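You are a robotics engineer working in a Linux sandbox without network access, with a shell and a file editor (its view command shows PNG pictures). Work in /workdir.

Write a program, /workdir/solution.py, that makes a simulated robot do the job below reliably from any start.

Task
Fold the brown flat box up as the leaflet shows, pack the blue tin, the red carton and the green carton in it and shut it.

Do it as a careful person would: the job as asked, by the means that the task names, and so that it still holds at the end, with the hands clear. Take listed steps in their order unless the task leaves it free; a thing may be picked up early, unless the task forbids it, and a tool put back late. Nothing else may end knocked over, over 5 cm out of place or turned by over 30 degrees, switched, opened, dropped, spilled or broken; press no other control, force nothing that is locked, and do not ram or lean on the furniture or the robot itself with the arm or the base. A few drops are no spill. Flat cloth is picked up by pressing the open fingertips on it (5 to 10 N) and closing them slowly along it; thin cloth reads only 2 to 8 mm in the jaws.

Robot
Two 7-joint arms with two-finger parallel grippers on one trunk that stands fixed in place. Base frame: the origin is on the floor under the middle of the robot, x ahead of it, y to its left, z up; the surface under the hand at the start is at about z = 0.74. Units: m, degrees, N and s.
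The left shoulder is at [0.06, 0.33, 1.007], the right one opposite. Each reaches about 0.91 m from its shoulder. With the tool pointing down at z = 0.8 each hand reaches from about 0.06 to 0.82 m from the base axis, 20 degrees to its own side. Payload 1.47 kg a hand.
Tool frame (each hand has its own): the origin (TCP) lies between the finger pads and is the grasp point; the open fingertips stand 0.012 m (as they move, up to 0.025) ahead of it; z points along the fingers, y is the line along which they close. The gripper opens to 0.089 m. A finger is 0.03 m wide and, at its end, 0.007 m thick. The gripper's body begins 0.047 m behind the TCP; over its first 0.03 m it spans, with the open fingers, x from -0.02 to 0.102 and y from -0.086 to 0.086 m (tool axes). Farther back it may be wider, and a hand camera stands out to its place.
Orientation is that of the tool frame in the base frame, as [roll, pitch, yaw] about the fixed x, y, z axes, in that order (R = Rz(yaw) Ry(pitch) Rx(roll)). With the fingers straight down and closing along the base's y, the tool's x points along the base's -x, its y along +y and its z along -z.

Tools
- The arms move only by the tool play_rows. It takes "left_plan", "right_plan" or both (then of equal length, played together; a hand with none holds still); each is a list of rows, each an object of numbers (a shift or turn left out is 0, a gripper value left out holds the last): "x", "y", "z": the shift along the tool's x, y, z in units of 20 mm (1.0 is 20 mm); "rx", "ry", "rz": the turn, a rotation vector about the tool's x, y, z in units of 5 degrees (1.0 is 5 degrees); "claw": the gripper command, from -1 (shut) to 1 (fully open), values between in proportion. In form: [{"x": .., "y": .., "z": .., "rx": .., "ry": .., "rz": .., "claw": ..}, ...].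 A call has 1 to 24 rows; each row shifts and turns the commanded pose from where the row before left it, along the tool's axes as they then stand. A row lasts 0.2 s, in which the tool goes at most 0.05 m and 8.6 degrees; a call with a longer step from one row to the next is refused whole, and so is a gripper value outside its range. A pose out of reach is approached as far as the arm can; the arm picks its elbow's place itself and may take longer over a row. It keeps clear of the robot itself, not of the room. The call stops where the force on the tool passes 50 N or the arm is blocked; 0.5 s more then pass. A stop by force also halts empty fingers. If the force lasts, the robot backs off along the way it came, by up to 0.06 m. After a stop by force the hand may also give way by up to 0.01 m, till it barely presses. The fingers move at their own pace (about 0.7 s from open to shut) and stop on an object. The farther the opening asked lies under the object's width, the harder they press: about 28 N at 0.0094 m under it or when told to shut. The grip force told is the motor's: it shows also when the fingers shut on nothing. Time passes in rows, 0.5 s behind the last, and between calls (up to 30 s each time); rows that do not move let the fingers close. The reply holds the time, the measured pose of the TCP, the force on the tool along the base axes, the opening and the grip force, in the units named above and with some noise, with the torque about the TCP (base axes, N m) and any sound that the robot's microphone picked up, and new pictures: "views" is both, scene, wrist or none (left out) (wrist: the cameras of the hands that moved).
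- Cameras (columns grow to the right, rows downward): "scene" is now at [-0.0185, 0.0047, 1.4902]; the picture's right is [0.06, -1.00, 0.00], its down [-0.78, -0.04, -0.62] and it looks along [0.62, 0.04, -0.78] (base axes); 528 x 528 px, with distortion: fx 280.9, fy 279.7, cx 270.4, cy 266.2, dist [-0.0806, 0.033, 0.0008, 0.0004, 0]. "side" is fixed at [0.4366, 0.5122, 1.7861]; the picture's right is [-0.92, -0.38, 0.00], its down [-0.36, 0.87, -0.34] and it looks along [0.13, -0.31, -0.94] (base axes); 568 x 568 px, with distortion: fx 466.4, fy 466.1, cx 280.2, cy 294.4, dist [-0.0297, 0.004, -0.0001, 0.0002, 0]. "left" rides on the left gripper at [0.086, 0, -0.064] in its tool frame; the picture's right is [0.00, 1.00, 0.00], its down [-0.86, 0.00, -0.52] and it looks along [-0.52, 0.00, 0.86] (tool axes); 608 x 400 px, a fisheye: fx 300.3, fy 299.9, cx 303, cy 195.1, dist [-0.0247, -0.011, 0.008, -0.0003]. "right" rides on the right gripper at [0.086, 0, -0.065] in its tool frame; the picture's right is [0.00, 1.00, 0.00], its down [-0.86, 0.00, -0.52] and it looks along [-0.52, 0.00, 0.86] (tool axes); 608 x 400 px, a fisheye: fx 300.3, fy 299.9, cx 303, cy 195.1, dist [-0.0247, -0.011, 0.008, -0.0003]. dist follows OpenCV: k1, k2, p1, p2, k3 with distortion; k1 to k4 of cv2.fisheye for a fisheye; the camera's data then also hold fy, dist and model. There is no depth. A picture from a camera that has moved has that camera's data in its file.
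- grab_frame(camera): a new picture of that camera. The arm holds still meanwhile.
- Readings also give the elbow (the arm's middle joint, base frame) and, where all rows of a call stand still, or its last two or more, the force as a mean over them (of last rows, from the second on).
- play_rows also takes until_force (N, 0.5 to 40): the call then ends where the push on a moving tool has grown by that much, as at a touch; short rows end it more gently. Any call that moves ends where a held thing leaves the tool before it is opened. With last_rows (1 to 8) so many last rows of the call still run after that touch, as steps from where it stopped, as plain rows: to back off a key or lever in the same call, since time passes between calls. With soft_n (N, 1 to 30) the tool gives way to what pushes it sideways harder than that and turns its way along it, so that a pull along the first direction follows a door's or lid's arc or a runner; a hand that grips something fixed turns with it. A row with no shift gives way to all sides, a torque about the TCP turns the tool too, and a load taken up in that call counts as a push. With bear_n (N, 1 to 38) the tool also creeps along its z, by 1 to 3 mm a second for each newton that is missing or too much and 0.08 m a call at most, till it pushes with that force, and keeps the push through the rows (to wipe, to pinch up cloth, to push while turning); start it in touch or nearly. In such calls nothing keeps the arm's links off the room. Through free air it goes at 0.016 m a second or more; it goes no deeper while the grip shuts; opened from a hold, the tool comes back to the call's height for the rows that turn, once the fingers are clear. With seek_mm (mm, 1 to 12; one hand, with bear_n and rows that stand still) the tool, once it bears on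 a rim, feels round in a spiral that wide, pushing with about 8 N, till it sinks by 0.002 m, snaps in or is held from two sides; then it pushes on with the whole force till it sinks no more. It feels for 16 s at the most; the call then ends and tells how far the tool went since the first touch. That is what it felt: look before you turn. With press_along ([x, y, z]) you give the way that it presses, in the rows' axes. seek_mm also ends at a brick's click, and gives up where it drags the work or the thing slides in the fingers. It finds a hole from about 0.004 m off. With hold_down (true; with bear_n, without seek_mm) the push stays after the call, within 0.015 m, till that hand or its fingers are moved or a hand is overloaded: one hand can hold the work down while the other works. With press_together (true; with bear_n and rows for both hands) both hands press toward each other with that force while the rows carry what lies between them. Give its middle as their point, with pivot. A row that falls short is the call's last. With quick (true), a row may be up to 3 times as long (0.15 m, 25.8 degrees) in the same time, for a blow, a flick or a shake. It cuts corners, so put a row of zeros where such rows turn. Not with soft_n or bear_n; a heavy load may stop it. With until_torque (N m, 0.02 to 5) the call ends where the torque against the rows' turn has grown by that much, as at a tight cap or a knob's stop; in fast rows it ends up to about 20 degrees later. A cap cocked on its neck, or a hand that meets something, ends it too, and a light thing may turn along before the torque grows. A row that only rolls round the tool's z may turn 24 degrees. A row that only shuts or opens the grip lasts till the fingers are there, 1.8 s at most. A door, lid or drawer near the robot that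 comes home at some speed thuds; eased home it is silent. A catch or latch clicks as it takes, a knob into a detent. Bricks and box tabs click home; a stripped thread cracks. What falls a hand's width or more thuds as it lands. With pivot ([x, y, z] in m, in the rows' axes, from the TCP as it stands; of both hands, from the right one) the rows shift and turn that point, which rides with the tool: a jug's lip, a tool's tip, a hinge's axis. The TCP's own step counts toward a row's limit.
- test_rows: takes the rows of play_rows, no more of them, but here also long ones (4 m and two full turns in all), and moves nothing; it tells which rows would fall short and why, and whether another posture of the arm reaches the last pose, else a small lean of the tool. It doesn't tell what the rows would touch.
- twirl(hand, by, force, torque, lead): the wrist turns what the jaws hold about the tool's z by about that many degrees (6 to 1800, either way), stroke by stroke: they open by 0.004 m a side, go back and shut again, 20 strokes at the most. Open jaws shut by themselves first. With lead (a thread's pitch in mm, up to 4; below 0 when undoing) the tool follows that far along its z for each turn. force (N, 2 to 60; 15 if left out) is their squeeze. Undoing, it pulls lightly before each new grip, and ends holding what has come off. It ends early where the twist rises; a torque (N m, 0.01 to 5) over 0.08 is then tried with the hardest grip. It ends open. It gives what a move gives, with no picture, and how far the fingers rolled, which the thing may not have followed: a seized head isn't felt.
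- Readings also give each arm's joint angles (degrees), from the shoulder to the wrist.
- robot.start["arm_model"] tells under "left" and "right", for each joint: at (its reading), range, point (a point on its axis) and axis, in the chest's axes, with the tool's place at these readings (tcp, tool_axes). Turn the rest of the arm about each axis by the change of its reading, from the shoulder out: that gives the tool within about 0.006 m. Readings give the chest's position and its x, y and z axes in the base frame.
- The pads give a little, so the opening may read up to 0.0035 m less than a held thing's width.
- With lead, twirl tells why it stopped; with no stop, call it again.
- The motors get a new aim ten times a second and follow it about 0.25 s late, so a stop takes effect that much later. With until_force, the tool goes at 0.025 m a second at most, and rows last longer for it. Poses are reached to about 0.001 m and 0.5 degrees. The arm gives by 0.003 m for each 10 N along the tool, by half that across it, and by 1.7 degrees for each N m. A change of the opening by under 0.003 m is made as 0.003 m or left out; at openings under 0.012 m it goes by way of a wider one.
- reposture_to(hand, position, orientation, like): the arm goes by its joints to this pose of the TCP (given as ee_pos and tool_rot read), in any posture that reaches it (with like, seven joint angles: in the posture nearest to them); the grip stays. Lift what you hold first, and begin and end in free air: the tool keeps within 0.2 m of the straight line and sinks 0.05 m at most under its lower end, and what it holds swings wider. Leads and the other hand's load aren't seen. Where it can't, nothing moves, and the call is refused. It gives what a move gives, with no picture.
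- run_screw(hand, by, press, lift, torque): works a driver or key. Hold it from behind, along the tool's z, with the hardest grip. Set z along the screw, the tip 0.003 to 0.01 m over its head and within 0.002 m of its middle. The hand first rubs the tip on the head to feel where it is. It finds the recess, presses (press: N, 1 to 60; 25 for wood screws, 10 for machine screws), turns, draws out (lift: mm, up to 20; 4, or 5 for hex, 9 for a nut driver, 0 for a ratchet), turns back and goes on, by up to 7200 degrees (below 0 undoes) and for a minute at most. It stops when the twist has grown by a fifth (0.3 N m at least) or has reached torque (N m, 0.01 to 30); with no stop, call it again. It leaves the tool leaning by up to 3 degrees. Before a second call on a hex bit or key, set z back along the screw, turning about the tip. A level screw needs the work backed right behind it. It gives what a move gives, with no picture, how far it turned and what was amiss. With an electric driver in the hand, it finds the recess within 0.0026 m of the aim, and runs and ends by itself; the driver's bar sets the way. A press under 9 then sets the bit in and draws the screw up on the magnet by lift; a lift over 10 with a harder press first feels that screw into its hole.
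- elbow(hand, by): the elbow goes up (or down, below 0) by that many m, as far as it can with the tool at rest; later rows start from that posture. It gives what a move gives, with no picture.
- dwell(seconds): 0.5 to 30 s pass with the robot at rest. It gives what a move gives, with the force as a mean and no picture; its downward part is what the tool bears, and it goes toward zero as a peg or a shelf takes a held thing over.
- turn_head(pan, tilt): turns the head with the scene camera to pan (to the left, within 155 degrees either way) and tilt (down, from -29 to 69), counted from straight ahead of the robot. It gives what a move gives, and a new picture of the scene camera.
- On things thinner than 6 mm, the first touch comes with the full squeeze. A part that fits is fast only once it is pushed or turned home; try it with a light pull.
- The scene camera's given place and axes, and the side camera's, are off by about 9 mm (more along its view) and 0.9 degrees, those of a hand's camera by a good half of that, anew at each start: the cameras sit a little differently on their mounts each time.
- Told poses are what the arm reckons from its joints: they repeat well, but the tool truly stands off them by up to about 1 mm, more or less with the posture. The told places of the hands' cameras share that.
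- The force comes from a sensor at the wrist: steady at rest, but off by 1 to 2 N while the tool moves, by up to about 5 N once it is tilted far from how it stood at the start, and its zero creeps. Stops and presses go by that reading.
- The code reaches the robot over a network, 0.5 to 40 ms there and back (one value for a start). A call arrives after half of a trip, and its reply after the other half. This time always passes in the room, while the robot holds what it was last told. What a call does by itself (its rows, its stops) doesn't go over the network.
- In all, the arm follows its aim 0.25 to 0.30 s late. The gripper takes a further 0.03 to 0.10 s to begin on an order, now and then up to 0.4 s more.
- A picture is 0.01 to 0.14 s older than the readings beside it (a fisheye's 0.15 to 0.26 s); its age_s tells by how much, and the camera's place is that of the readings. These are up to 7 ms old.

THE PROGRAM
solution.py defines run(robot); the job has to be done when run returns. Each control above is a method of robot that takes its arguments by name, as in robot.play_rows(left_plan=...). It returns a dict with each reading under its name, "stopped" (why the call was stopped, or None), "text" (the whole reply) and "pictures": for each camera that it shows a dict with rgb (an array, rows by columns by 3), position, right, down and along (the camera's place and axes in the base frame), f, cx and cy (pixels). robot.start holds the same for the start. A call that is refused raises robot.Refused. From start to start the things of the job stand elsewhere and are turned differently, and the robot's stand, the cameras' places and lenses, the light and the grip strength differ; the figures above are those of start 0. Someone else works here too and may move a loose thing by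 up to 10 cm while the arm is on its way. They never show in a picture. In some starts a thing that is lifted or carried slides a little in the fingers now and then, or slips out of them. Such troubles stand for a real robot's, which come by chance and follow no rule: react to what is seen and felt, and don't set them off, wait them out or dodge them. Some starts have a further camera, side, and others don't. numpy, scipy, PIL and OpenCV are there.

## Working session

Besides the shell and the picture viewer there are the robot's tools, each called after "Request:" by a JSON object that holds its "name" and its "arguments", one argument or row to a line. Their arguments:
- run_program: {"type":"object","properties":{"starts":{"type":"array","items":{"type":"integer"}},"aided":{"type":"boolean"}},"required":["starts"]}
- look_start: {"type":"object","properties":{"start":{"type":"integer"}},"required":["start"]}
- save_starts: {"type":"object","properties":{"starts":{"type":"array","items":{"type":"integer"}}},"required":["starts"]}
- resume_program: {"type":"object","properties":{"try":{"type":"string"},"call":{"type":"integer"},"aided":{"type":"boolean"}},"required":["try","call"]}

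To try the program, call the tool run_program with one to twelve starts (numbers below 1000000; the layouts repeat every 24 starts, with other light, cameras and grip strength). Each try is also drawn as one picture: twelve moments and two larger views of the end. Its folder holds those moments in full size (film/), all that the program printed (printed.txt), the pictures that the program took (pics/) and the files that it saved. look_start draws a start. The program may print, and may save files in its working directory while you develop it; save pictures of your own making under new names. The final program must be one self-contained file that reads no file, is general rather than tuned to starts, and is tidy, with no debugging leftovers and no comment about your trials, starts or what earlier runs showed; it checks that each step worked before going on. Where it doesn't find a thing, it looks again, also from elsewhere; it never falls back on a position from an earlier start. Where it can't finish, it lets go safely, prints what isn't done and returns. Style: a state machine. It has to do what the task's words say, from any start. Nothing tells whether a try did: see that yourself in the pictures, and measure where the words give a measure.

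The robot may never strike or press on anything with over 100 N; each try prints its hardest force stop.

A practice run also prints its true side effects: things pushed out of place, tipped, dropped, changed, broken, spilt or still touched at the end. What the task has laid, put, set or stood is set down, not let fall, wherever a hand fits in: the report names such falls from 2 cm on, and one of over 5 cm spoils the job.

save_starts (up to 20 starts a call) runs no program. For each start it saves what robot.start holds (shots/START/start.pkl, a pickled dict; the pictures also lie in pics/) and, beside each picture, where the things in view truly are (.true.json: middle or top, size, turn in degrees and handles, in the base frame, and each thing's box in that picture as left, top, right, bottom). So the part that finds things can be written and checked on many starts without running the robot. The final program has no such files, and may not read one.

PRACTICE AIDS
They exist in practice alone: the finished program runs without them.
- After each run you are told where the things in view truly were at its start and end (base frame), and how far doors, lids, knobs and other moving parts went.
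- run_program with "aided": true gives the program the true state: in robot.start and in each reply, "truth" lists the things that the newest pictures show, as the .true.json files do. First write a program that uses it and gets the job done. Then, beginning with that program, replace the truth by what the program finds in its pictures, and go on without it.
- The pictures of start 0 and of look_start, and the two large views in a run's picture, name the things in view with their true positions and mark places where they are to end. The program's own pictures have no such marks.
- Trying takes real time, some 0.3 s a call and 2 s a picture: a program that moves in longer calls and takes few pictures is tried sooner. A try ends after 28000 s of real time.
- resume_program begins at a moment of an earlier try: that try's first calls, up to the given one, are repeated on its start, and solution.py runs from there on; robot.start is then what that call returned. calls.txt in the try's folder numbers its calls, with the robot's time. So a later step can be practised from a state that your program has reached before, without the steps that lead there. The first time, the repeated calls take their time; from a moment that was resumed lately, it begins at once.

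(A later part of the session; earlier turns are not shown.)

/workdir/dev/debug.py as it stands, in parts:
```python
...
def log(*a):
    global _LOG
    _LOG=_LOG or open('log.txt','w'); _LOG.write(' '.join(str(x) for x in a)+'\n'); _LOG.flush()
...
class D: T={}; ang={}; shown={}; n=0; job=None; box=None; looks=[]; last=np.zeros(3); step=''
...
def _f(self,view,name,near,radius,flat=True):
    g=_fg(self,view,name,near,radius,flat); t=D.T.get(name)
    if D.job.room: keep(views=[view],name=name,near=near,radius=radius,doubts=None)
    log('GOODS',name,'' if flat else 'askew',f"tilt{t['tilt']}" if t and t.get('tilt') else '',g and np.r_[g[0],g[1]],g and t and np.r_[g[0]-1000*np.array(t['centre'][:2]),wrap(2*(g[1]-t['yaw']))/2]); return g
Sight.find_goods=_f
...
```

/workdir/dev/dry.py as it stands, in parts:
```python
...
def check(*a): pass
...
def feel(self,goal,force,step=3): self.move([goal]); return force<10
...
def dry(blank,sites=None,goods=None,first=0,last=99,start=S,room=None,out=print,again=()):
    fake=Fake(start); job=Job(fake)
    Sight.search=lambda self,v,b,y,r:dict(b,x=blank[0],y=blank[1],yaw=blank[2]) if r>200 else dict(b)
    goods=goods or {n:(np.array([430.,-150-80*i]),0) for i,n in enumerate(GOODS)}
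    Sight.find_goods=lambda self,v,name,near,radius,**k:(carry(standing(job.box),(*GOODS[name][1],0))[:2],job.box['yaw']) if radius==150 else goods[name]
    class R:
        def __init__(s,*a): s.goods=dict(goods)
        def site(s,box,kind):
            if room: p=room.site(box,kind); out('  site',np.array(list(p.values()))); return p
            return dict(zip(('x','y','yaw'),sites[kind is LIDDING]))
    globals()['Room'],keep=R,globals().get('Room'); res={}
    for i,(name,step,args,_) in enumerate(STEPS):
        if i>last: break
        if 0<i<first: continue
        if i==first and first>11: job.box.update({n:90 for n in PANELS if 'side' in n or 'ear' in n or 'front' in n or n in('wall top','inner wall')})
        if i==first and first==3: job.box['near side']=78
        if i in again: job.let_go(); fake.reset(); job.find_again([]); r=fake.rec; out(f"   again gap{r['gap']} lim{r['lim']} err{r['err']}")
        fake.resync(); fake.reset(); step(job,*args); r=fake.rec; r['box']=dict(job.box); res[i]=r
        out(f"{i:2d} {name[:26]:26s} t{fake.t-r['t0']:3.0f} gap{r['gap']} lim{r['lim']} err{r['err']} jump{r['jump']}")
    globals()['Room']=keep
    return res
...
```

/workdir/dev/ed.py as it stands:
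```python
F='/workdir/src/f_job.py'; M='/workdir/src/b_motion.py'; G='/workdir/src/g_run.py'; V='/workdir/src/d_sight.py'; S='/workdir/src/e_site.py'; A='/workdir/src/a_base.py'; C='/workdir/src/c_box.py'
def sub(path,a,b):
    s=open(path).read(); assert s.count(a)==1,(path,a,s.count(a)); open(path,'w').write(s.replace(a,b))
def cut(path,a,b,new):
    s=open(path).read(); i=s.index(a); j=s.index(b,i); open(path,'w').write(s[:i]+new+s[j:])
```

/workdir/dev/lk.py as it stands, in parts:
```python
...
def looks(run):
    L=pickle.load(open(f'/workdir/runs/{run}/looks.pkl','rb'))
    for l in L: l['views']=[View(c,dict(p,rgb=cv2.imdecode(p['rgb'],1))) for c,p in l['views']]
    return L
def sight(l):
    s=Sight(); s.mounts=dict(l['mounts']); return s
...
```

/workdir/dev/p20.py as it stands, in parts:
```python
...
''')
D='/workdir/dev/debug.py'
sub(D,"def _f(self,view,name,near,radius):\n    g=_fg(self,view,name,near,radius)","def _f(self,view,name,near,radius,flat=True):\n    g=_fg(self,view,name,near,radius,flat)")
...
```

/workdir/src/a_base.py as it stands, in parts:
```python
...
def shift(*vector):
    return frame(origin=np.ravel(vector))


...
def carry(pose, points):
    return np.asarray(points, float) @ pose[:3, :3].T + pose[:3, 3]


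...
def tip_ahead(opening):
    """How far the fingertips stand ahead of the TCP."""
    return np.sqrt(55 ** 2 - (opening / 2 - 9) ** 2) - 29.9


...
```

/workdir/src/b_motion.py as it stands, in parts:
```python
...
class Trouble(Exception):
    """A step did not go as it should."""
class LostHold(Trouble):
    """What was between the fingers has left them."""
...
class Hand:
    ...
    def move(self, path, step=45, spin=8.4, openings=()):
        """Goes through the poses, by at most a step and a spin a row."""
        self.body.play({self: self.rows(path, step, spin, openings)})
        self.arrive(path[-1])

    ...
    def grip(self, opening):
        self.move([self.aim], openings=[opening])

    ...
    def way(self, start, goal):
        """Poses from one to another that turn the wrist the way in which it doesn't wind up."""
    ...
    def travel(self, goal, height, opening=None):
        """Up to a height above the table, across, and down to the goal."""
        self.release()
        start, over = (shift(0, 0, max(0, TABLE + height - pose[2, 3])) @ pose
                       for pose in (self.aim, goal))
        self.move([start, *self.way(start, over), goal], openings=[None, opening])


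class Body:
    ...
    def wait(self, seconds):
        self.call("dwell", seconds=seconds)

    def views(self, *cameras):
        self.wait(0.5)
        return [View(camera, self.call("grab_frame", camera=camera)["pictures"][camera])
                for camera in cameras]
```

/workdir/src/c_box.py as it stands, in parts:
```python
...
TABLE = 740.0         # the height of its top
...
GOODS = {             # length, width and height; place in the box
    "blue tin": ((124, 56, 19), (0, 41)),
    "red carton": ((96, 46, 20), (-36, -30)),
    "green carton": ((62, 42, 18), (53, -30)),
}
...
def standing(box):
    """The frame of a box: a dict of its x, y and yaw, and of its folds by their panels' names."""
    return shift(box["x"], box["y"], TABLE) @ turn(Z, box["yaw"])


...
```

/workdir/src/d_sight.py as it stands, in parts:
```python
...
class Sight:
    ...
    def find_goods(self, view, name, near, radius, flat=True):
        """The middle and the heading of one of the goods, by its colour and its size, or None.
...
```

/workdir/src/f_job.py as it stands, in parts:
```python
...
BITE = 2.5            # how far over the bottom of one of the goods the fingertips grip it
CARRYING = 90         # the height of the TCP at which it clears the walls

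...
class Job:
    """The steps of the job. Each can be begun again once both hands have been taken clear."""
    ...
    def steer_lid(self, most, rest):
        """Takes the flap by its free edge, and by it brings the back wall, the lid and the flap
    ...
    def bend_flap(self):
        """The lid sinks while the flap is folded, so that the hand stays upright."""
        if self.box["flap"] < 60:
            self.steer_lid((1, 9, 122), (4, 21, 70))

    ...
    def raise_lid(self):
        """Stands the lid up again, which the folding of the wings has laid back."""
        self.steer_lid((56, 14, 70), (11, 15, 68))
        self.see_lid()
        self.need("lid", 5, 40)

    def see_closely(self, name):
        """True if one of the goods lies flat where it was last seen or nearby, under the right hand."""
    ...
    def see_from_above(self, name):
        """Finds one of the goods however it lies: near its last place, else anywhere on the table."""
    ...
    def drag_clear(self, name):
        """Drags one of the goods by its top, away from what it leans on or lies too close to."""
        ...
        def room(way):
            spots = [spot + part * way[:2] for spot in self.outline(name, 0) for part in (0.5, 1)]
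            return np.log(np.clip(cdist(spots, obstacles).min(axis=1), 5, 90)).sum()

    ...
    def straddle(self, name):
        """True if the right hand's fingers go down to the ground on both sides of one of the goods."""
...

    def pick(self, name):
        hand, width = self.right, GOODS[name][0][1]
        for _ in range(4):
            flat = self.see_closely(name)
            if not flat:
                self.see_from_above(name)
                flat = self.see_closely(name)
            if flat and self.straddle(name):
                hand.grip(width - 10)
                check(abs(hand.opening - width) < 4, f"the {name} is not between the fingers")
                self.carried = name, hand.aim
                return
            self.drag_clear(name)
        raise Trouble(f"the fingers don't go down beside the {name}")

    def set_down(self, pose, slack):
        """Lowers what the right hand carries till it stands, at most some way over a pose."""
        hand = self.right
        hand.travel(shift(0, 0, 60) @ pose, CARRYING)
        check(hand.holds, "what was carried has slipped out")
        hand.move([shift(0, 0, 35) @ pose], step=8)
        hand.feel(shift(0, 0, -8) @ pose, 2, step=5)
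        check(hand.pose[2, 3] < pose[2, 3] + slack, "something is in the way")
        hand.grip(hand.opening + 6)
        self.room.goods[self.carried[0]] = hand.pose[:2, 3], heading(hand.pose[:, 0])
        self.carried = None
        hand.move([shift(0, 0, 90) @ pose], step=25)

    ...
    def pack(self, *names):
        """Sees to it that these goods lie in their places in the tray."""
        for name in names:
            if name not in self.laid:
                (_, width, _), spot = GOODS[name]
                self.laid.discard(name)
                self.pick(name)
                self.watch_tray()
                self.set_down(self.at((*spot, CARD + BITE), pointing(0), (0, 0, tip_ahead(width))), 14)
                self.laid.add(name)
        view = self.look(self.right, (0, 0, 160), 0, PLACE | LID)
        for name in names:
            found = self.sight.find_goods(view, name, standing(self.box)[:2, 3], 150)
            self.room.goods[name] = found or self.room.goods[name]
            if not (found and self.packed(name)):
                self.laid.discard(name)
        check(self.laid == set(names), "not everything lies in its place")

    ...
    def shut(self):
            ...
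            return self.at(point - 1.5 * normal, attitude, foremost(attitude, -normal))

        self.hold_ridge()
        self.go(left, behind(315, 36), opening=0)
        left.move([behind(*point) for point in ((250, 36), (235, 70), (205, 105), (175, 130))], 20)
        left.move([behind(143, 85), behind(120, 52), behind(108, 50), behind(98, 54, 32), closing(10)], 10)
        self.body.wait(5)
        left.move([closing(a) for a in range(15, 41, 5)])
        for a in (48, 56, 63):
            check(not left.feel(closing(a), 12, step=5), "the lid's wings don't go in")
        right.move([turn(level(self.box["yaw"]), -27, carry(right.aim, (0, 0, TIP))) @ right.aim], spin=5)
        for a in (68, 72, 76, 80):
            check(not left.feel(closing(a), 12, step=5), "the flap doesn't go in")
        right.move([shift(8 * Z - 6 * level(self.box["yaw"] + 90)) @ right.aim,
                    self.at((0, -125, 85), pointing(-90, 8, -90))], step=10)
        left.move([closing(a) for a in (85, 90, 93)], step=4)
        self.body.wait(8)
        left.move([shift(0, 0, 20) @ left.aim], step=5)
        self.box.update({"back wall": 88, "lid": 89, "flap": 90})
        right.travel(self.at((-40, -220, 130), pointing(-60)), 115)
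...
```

View /workdir/runs/045_start6/film.png

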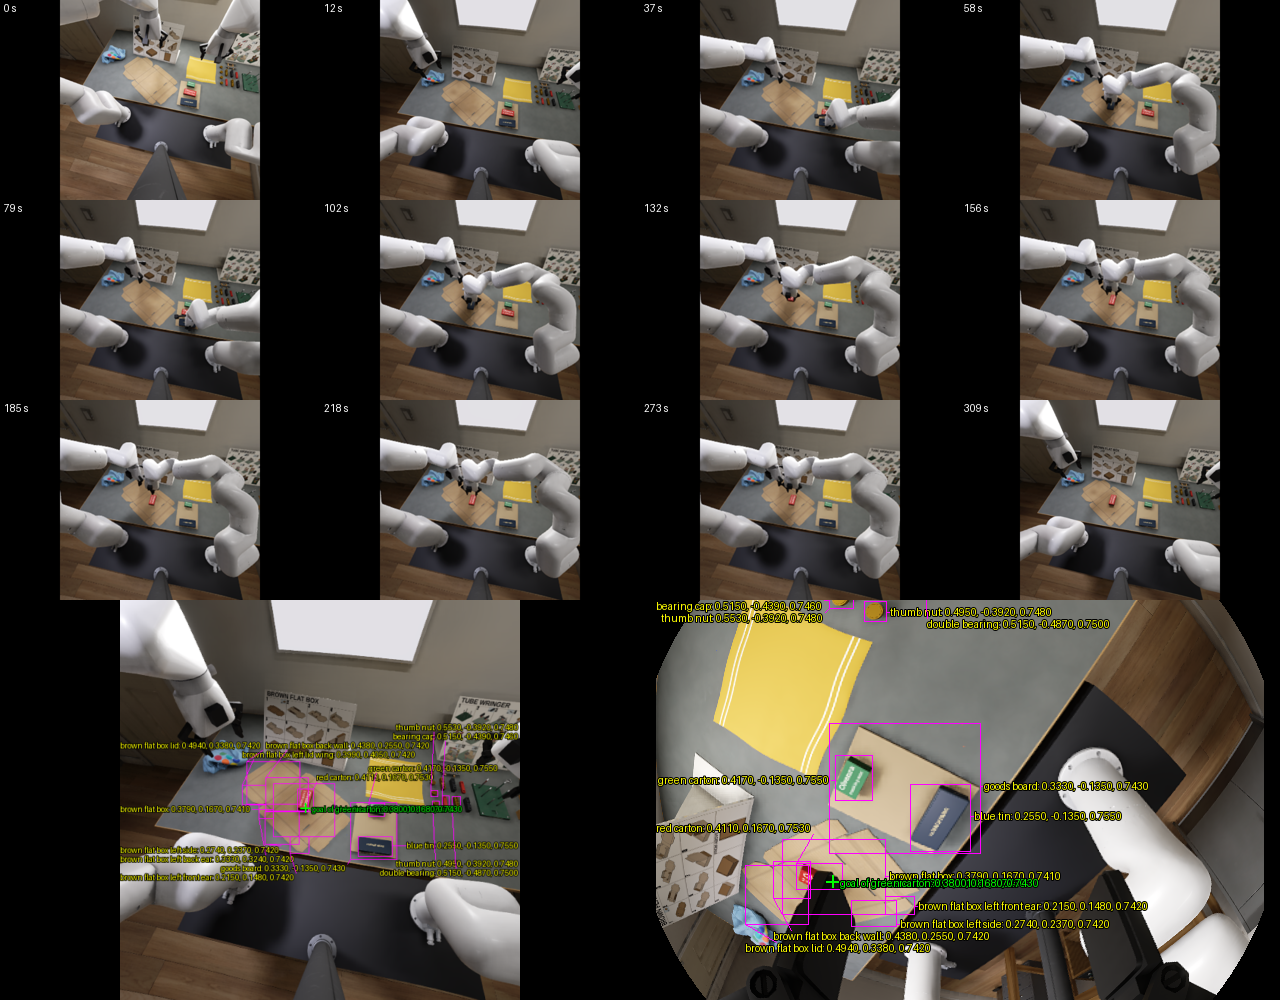

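```bash
cd /workdir/dev && cat > p21.py <<'E'
from ed import *
cut(F,'    def pick(self, name):','    def set_down(self','''    def lies_at(self, name, middle):
        """True if the right hand's camera sees one of the goods with its middle there."""
        found = self.sight.find_goods(self.body.views("right")[0], name, middle, 120)
        return found and np.linalg.norm(found[0] - middle) < 6

    def pick(self, name):
        hand, width = self.right, GOODS[name][0][1]
        tried, down = np.inf, False
        for _ in range(6):
            flat = self.see_closely(name)
            if not flat:
                self.see_from_above(name)
                flat = self.see_closely(name)
            middle = self.room.goods[name][0]
            unmoved = np.linalg.norm(middle - tried) < 5
            if not flat or (unmoved and not down):
                self.drag_clear(name)
                tried = np.inf
                continue
            tried, down = middle, self.straddle(name)
            if down and (unmoved or self.lies_at(name, middle)):
                hand.grip(width - 10)
                check(abs(hand.opening - width) < 4, f"the {name} is not between the fingers")
                self.carried = name, hand.aim
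                return
        raise Trouble(f"the fingers don't go down beside the {name}")

''')
sub(F,"CARRYING = 90         # the height of the TCP at which it clears the walls","CARRYING = 100        # the height of the TCP at which it clears the walls, even after a slide")
sub(F,"hand.travel(shift(0, 0, 60) @ pose, CARRYING)","hand.travel(shift(0, 0, 70) @ pose, CARRYING)")
sub(F,"hand.move([shift(0, 0, 35) @ pose], step=8)\n        hand.feel(shift(0, 0, -8) @ pose, 2, step=5)","hand.feel(shift(0, 0, -8) @ pose, 2, step=5)")
sub(F,"(0, 0, tip_ahead(width))), 14)","(0, 0, tip_ahead(width))), 19)")
sub(F,"for a in (48, 56, 63):","for a in (48, 56, 65):")
sub(F,"for a in (68, 72, 76, 80):","for a in (69, 73, 77, 80):")
sub(F,"@ right.aim], spin=5)","@ right.aim], spin=3)")
sub(F,"self.steer_lid((1, 9, 122), (4, 21, 70))","self.steer_lid((1, 9, 125), (4, 21, 72))")
sub(F,"self.steer_lid((56, 14, 70), (11, 15, 68))","self.steer_lid((56, 14, 72), (11, 15, 70))")
sub('/workdir/dev/debug.py',"g and t and np.r_","g and t and 1 and np.r_") if False else None
E
PYTHONPATH=. python3 p21.py; sed -i 's/if radius==150 else goods\[name\]/if radius==150 else goods[name]/' dry.py; cd ..; cat > dev/x3.py <<'E'

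# ---- drops on purpose, to try the recovery
DROPS={(358,163):(-100,-60,10),(351,159):(-70,-150,-90),(404,93):(-20,-85,-40),(425,197):(-200,-5,-75)}
_sd=Job.set_down; _dropped=set()
def _set_down(self,pose,slack):
    name=self.carried[0]; key=min(DROPS,key=lambda k:np.hypot(k[0]-D.looks[0]['box']['x'],k[1]-D.looks[0]['box']['y']))
    if name not in _dropped:
        _dropped.add(name); y=DROPS[key][list(GOODS).index(name)]; h=self.right
        a,b=(shift(0,0,TABLE+CARRYING-p[2,3])@p for p in(h.aim,pose)); way=[a]+h.way(a,b)
        I=np.linalg.inv(standing(self.box)); p=min(way,key=lambda p:abs((I@p)[1,3]-y)); v=b[:3,3]-a[:3,3]
        p=shift(v*(y-(I@p)[1,3])/(I[:3,:3]@v)[1])@p
        h.travel(p,CARRYING); h.grip(h.opening+10); self.body.wait(1); t=D.T.get(name)
        log('!! DROP',name,y,t and (carry(I,1000*np.array(t['centre'])),t.get('tilt'),t['yaw']))
        raise LostHold('dropped on purpose')
    _sd(self,pose,slack)
Job.set_down=_set_down
E
./B x=dev/x3.py; cd dev; python3 dry.py | tail -6
```

```text
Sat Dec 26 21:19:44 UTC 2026
18 raise the lid              t 27 gap(25, 10, 11, 4) lim(10, 'l', 4, 1) err(0, 'l', 8) jump(10, 'l', 7, 1)
19 pack the blue tin          t 22 gap(90, 1, 4, 12) lim(15, 'l', 7, 7) err(0, 'r', 12) jump(9, 'r', 4, 8)
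20 pack the red carton        t 17 gap(122, 1, 4, 1) lim(34, 'r', 4, 3) err(0, 'r', 11) jump(8, 'r', 4, 1)
21 pack the green carton      t 18 gap(127, 1, 4, 1) lim(31, 'r', 4, 3) err(0, 'r', 11) jump(9, 'r', 4, 7)
22 shut the lid               t 62 gap(45, 3, 1, 21) lim(17, 'l', 7, 27) err(0, 'r', 25) jump(7, 'l', 7, 27)
1.5632214546203613
```

Request:
{"name": "run_program", "arguments": {
  "starts": [9,12,15,17],
  "aided": true
}}

```text
start 9: the program ran to its end; ended at 539 s after 297 calls; force stops 0; side effects: none; picture: runs/046_start9/film.png
truly, at the start (base frame, m): brown flat box middle [0.358, 0.163, 0.741], turned -20.0 degrees; blue tin middle [0.256, -0.159, 0.755], turned -106.0 degrees; brown flat box inside top [0.358, 0.165, 0.743], turned -20.0 degrees; red carton middle [0.336, -0.185, 0.756], turned -111.0 degrees; green carton middle [0.411, -0.209, 0.755], turned -111.0 degrees; goods board middle [0.331, -0.183, 0.743], turned -108.0 degrees; brown flat box right side middle [0.476, 0.12, 0.741], turned to 0.0 degrees (shut 90.0, open 0.0); brown flat box back wall middle [0.394, 0.263, 0.741], turned to -0.0 degrees (shut 90.0, open 0.0); brown flat box right back ear middle [0.511, 0.219, 0.741], turned to 0.0 degrees (shut 90.0, open 0.0); brown flat box front wall middle [0.321, 0.064, 0.741], turned to -0.0 degrees (shut 90.0, open 0.0); brown flat box right front ear middle [0.439, 0.019, 0.741], turned to -0.0 degrees (shut 90.0, open 0.0); brown flat box lid middle [0.428, 0.357, 0.741], turned to 0.0 degrees (shut 90.0, open 0.0); brown flat box right lid wing middle [0.538, 0.32, 0.741], turned to 0.0 degrees (shut 90.0, open 0.0); brown flat box wall top middle [0.312, 0.038, 0.741], turned to -0.0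 degrees (shut 90.0, open 0.0); brown flat box left side middle [0.239, 0.206, 0.741], turned to 0.0 degrees (shut 90.0, open 0.0); brown flat box left back ear middle [0.276, 0.305, 0.741], turned to 0.0 degrees (shut 90.0, open 0.0)
truly, at the end (base frame, m): brown flat box middle [0.363, 0.233, 0.741], turned 8.0 degrees; blue tin middle [0.256, -0.159, 0.755], turned -106.0 degrees; brown flat box inside top [0.363, 0.234, 0.743], turned 8.0 degrees; red carton middle [0.336, -0.185, 0.756], turned -111.0 degrees; green carton middle [0.411, -0.209, 0.755], turned -111.0 degrees; brown flat box left back ear middle [0.274, 0.298, 0.77], turned to 92.6 degrees (shut 90.0, open 0.0); brown flat box right back ear middle [0.432, 0.32, 0.77], turned to 91.8 degrees (shut 90.0, open 0.0); brown flat box back wall middle [0.349, 0.338, 0.742], turned to 0.0 degrees (shut 90.0, open 0.0); brown flat box left side middle [0.258, 0.218, 0.765], turned to 78.9 degrees (shut 90.0, open 0.0); brown flat box inner wall middle [0.375, 0.146, 0.795], turned to 47.3 degrees (shut 90.0, open 0.0); brown flat box lid middle [0.335, 0.437, 0.742], turned to -0.0 degrees (shut 90.0, open 0.0); brown flat box right side middle [0.468, 0.247, 0.765], turned to 78.9 degrees (shut 90.0, open 0.0); brown flat box left lid wing middle [0.221, 0.425, 0.742], turned to 0.0 degrees (shut 90.0, open 0.0); brown flat box left front ear middle [0.297, 0.141, 0.771], turned to 81.7 degrees (shut 90.0, open 0.0); brown flat box wall top middle [0.378, 0.123, 0.782], turned to 57.9 degrees (shut 90.0, open 0.0); goods board middle [0.331, -0.183, 0.743], turned -108.0 degrees
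truly, parts that move: brown flat box right side turns from 90 (shut) to 0 (open) degrees: 0 at the start, 0 to 134.6 on the way, 78.9 at the end; brown flat box back wall turns from 90 (shut) to 0 (open) degrees: -0 at the start, -0.1 to 0.8 on the way, 0 at the end; brown flat box right back ear turns from 90 (shut) to 0 (open) degrees: 0 at the start, -0.8 to 159.4 on the way, 91.8 at the end; brown flat box front wall turns from 90 (shut) to 0 (open) degrees: -0 at the start, -0.1 to 88.9 on the way, 51.3 at the end; brown flat box right front ear turns from 90 (shut) to 0 (open) degrees: -0 at the start, -0.8 to 140.7 on the way, 81.7 at the end; brown flat box lid turns from 90 (shut) to 0 (open) degrees: 0 at the start, -0.3 to 0.1 on the way, -0 at the end; brown flat box right lid wing turns from 90 (shut) to 0 (open) degrees: 0 at the start, 0 to 0.1 on the way, 0 at the end; brown flat box wall top turns from 90 (shut) to 0 (open) degrees: -0 at the start, -0 to 100.8 on the way, 57.9 at the end
Trouble in 'roll the front wall over': the front wall is not doubled between the fingers
Trouble in 'roll the front wall over': the front wall is not doubled between the fingers
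Trouble in 'roll the front wall over': the front wall is not doubled between the fingers
Trouble in 'roll the front wall over': the front wall is not doubled between the fingers

start 12: the program ran to its end; ended at 1324 s after 729 calls; force stops 0; side effects: none; picture: runs/046_start12/film.png
truly, at the start (base frame, m): brown flat box middle [0.351, 0.159, 0.741], turned -5.0 degrees; blue tin middle [0.26, -0.167, 0.755], turned -73.0 degrees; brown flat box inside top [0.351, 0.16, 0.743], turned -5.0 degrees; red carton middle [0.341, -0.145, 0.756], turned -78.0 degrees; green carton middle [0.416, -0.125, 0.755], turned -78.0 degrees; brown flat box right side middle [0.476, 0.148, 0.741], turned to 0.0 degrees (shut 90.0, open 0.0); goods board middle [0.335, -0.147, 0.743], turned -75.0 degrees; brown flat box right back ear middle [0.485, 0.252, 0.741], turned to 0.0 degrees (shut 90.0, open 0.0); brown flat box right front ear middle [0.467, 0.041, 0.741], turned to -0.0 degrees (shut 90.0, open 0.0); brown flat box back wall middle [0.36, 0.264, 0.741], turned to -0.0 degrees (shut 90.0, open 0.0); brown flat box front wall middle [0.342, 0.053, 0.741], turned to -0.0 degrees (shut 90.0, open 0.0); brown flat box wall top middle [0.34, 0.026, 0.741], turned to -0.0 degrees (shut 90.0, open 0.0); brown flat box inner wall middle [0.337, -0.001, 0.741], turned to 0.0 degrees (shut 90.0, open 0.0); yellow towel middle [0.609, -0.218, 0.741], its own corners [[0.742, -0.355, 0.742], [0.746, -0.094, 0.741], [0.483, -0.087, 0.741], [0.48, -0.348, 0.741]], 100% lying open; thumb nut middle [0.495, -0.392, 0.748], turned 90.0 degrees; brown flat box right lid wing middle [0.484, 0.357, 0.741], turned to 0.0 degrees (shut 90.0, open 0.0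)
truly, at the end (base frame, m): brown flat box middle [0.409, 0.093, 0.741], turned -6.0 degrees; blue tin middle [0.414, 0.134, 0.752], turned 174.0 degrees; brown flat box inside top [0.41, 0.094, 0.743], turned -6.0 degrees; red carton middle [0.372, 0.066, 0.753], turned 175.0 degrees; green carton middle [0.458, 0.057, 0.752], turned 174.0 degrees; brown flat box left back ear middle [0.344, 0.178, 0.766], turned to 91.3 degrees (shut 90.0, open 0.0); brown flat box back wall middle [0.418, 0.175, 0.766], turned to 87.6 degrees (shut 90.0, open 0.0); thumb nut middle [0.495, -0.392, 0.748], turned 90.0 degrees; brown flat box lid middle [0.41, 0.1, 0.789], turned to 92.4 degrees (shut 90.0, open 0.0); brown flat box left lid wing middle [0.314, 0.107, 0.771], turned to 93.1 degrees (shut 90.0, open 0.0); goods board middle [0.335, -0.147, 0.743], turned -75.0 degrees; bearing cap middle [0.515, -0.439, 0.746], turned -90.0 degrees; brown flat box left side middle [0.308, 0.104, 0.766], turned to 89.6 degrees (shut 90.0, open 0.0); brown flat box right back ear middle [0.492, 0.162, 0.766], turned to 91.1 degrees (shut 90.0, open 0.0); thumb nut middle [0.553, -0.392, 0.748], turned 90.0 degrees; double bearing middle [0.515, -0.487, 0.75], turned -90.0 degrees
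truly, parts that move: brown flat box right side turns from 90 (shut) to 0 (open) degrees: 0 at the start, 0 to 134.7 on the way, 89.6 at the end; brown flat box right back ear turns from 90 (shut) to 0 (open) degrees: 0 at the start, -1 to 161.1 on the way, 91.1 at the end; brown flat box right front ear turns from 90 (shut) to 0 (open) degrees: -0 at the start, -1 to 140.8 on the way, 89.6 at the end; brown flat box back wall turns from 90 (shut) to 0 (open) degrees: -0 at the start, -1 to 90.6 on the way, 87.6 at the end; brown flat box front wall turns from 90 (shut) to 0 (open) degrees: -0 at the start, -0 to 90.7 on the way, 89.4 at the end; brown flat box wall top turns from 90 (shut) to 0 (open) degrees: -0 at the start, -0 to 83.7 on the way, 82.8 at the end; brown flat box inner wall turns from 90 (shut) to 0 (open) degrees: 0 at the start, -3.5 to 123.5 on the way, 96.3 at the end; brown flat box right lid wing turns from 90 (shut) to 0 (open) degrees: 0 at the start, -0.6 to 153.7 on the way, 89.7 at the end
Trouble in 'raise the lid': the lid stands at 2 degrees
Trouble in 'pack the blue tin': dropped on purpose
Trouble in 'pack the blue tin': the fingers don't go down beside the blue tin
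Trouble in 'pack the blue tin': the fingers don't go down beside the blue tin
Trouble in 'pack the red carton': dropped on purpose
Trouble in 'pack the green carton': dropped on purpose

start 15: the program ran to its end; ended at 961 s after 533 calls; force stops 0; side effects: none; picture: runs/046_start15/film.png
truly, at the start (base frame, m): brown flat box middle [0.404, 0.093, 0.741], turned 4.0 degrees; blue tin middle [0.358, -0.326, 0.755], turned -1.0 degrees; brown flat box inside top [0.403, 0.094, 0.743], turned 4.0 degrees; red carton middle [0.362, -0.242, 0.756], turned -6.0 degrees; green carton middle [0.366, -0.164, 0.755], turned -6.0 degrees; brown flat box right side middle [0.529, 0.101, 0.741], turned to 0.0 degrees (shut 90.0, open 0.0); brown flat box back wall middle [0.396, 0.198, 0.741], turned to -0.0 degrees (shut 90.0, open 0.0); brown flat box right back ear middle [0.522, 0.206, 0.741], turned to 0.0 degrees (shut 90.0, open 0.0); brown flat box front wall middle [0.411, -0.013, 0.741], turned to -0.0 degrees (shut 90.0, open 0.0); brown flat box right front ear middle [0.536, -0.006, 0.741], turned to -0.0 degrees (shut 90.0, open 0.0); brown flat box wall top middle [0.413, -0.04, 0.741], turned to -0.0 degrees (shut 90.0, open 0.0); brown flat box left side middle [0.278, 0.084, 0.741], turned to 0.0 degrees (shut 90.0, open 0.0); brown flat box inner wall middle [0.414, -0.067, 0.741], turned to 0.0 degrees (shut 90.0, open 0.0); brown flat box left back ear middle [0.271, 0.189, 0.741], turned to 0.0 degrees (shut 90.0, open 0.0); brown flat box lid middle [0.39, 0.298, 0.741], turned to 0.0 degrees (shut 90.0, open 0.0); brown flat box left front ear middle [0.286, -0.023, 0.741], turned to -0.0 degrees (shut 90.0, open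 0.0)
truly, at the end (base frame, m): brown flat box middle [0.457, 0.088, 0.741], turned 4.0 degrees; blue tin middle [0.454, 0.13, 0.752], turned 5.0 degrees; brown flat box inside top [0.456, 0.089, 0.743], turned 4.0 degrees; red carton middle [0.41, 0.055, 0.753], turned 4.0 degrees; green carton middle [0.511, 0.061, 0.752], turned 4.0 degrees; brown flat box lid flap middle [0.44, 0.361, 0.819], turned to 66.7 degrees (shut 90.0, open 0.0); brown flat box left lid wing middle [0.348, 0.279, 0.792], turned to 92.3 degrees (shut 90.0, open 0.0); brown flat box lid middle [0.444, 0.289, 0.773], turned to 13.6 degrees (shut 90.0, open 0.0); goods board middle [0.362, -0.248, 0.743], turned -3.0 degrees; brown flat box right lid wing middle [0.541, 0.291, 0.792], turned to 88.9 degrees (shut 90.0, open 0.0); brown flat box left back ear middle [0.377, 0.16, 0.766], turned to 91.5 degrees (shut 90.0, open 0.0); thumb nut middle [0.495, -0.442, 0.748], turned 90.0 degrees; brown flat box back wall middle [0.45, 0.193, 0.744], turned to 6.6 degrees (shut 90.0, open 0.0); bearing cap middle [0.515, -0.489, 0.746], turned -90.0 degrees; brown flat box right back ear middle [0.527, 0.169, 0.766], turned to 93.1 degrees (shut 90.0, open 0.0); thumb nut middle [0.553, -0.442, 0.748], turned 90.0 degrees
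truly, parts that move: brown flat box right side turns from 90 (shut) to 0 (open) degrees: 0 at the start, 0 to 134.5 on the way, 88.7 at the end; brown flat box back wall turns from 90 (shut) to 0 (open) degrees: -0 at the start, -1 to 90.6 on the way, 6.6 at the end; brown flat box right back ear turns from 90 (shut) to 0 (open) degrees: 0 at the start, -0.6 to 160.5 on the way, 93.1 at the end; brown flat box front wall turns from 90 (shut) to 0 (open) degrees: -0 at the start, -0 to 90.7 on the way, 89.5 at the end; brown flat box right front ear turns from 90 (shut) to 0 (open) degrees: -0 at the start, -0.6 to 141.7 on the way, 89.6 at the end; brown flat box wall top turns from 90 (shut) to 0 (open) degrees: -0 at the start, -0 to 81.8 on the way, 81 at the end; brown flat box left side turns from 90 (shut) to 0 (open) degrees: 0 at the start, 0 to 134.2 on the way, 88.9 at the end; brown flat box inner wall turns from 90 (shut) to 0 (open) degrees: 0 at the start, -2.4 to 124.5 on the way, 98 at the end
Trouble in 'pack the blue tin': dropped on purpose
Trouble in 'pack the red carton': dropped on purpose
Trouble in 'pack the green carton': dropped on purpose
Trouble in 'pack the green carton': the fingers don't go down beside the green carton
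Trouble in 'pack the green carton': the fingers don't go down beside the green carton
Trouble in 'pack the green carton': not everything lies in its place

start 17: the program ran to its end; ended at 911 s after 467 calls; force stops 0; side effects: gift tin was dropped, not set down; blue tin was let fall 7 cm into its place; picture: runs/046_start17/film.png
truly, at the start (base frame, m): brown flat box middle [0.425, 0.197, 0.741], turned 0.0 degrees; blue tin middle [0.257, -0.141, 0.755], turned -79.0 degrees; brown flat box inside top [0.425, 0.199, 0.743], turned 0.0 degrees; red carton middle [0.34, -0.128, 0.756], turned -84.0 degrees; green carton middle [0.417, -0.115, 0.755], turned -84.0 degrees; brown flat box back wall middle [0.424, 0.303, 0.741], turned to -0.0 degrees (shut 90.0, open 0.0); brown flat box left side middle [0.299, 0.197, 0.741], turned to 0.0 degrees (shut 90.0, open 0.0); brown flat box front wall middle [0.425, 0.091, 0.741], turned to -0.0 degrees (shut 90.0, open 0.0); goods board middle [0.334, -0.128, 0.743], turned -81.0 degrees; brown flat box right side middle [0.551, 0.198, 0.741], turned to 0.0 degrees (shut 90.0, open 0.0); brown flat box wall top middle [0.426, 0.064, 0.741], turned to -0.0 degrees (shut 90.0, open 0.0); brown flat box left back ear middle [0.299, 0.302, 0.741], turned to 0.0 degrees (shut 90.0, open 0.0); brown flat box left front ear middle [0.3, 0.089, 0.741], turned to -0.0 degrees (shut 90.0, open 0.0); brown flat box right back ear middle [0.55, 0.303, 0.741], turned to 0.0 degrees (shut 90.0, open 0.0); box leaflet middle [0.691, 0.187, 0.873], turned -99.0 degrees; brown flat box inner wall middle [0.426, 0.037, 0.741], turned to -0.0 degrees (shut 90.0, open 0.0)
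truly, at the end (base frame, m): brown flat box middle [0.405, 0.131, 0.741], turned -6.0 degrees; blue tin middle [0.29, -0.059, 0.755], turned -118.0 degrees; brown flat box inside top [0.405, 0.133, 0.743], turned -6.0 degrees; red carton middle [0.339, -0.126, 0.756], turned -84.0 degrees; green carton middle [0.416, -0.114, 0.755], turned -84.0 degrees; brown flat box lid flap middle [0.432, 0.401, 0.824], turned to 67.4 degrees (shut 90.0, open 0.0); brown flat box left lid wing middle [0.329, 0.336, 0.794], turned to 93.0 degrees (shut 90.0, open 0.0); brown flat box lid middle [0.425, 0.33, 0.776], turned to 14.6 degrees (shut 90.0, open 0.0); brown flat box left back ear middle [0.338, 0.215, 0.766], turned to 91.4 degrees (shut 90.0, open 0.0); brown flat box right lid wing middle [0.521, 0.317, 0.794], turned to 89.9 degrees (shut 90.0, open 0.0); brown flat box back wall middle [0.416, 0.236, 0.744], turned to 7.1 degrees (shut 90.0, open 0.0); thumb nut middle [0.495, -0.392, 0.748], turned 90.0 degrees; brown flat box left side middle [0.304, 0.141, 0.766], turned to 89.7 degrees (shut 90.0, open 0.0); brown flat box right back ear middle [0.487, 0.2, 0.766], turned to 92.4 degrees (shut 90.0, open 0.0); bearing cap middle [0.515, -0.439, 0.746], turned -90.0 degrees; thumb nut middle [0.553, -0.392, 0.748], turned 90.0 degrees
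truly, parts that move: brown flat box back wall turns from 90 (shut) to 0 (open) degrees: -0 at the start, -1.2 to 87.7 on the way, 7.1 at the end; brown flat box left side turns from 90 (shut) to 0 (open) degrees: 0 at the start, 0 to 134.3 on the way, 89.7 at the end; brown flat box front wall turns from 90 (shut) to 0 (open) degrees: -0 at the start, -0.1 to 89.9 on the way, 89.4 at the end; brown flat box right side turns from 90 (shut) to 0 (open) degrees: 0 at the start, 0 to 133.9 on the way, 89.7 at the end; brown flat box wall top turns from 90 (shut) to 0 (open) degrees: -0 at the start, -1.6 to 100.7 on the way, 94.5 at the end; brown flat box left back ear turns from 90 (shut) to 0 (open) degrees: 0 at the start, -0.3 to 158.2 on the way, 91.4 at the end; brown flat box left front ear turns from 90 (shut) to 0 (open) degrees: -0 at the start, -0.3 to 140 on the way, 89.6 at the end; brown flat box right back ear turns from 90 (shut) to 0 (open) degrees: 0 at the start, -0.1 to 160.5 on the way, 92.4 at the end
Trouble in 'roll the front wall over': the front wall is not doubled between the fingers
Trouble in 'pack the blue tin': dropped on purpose
Trouble in 'pack the blue tin': the fingers don't go down beside the blue tin
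Trouble in 'pack the blue tin': the fingers don't go down beside the blue tin
Trouble in 'pack the blue tin': the fingers don't go down beside the blue tin
```

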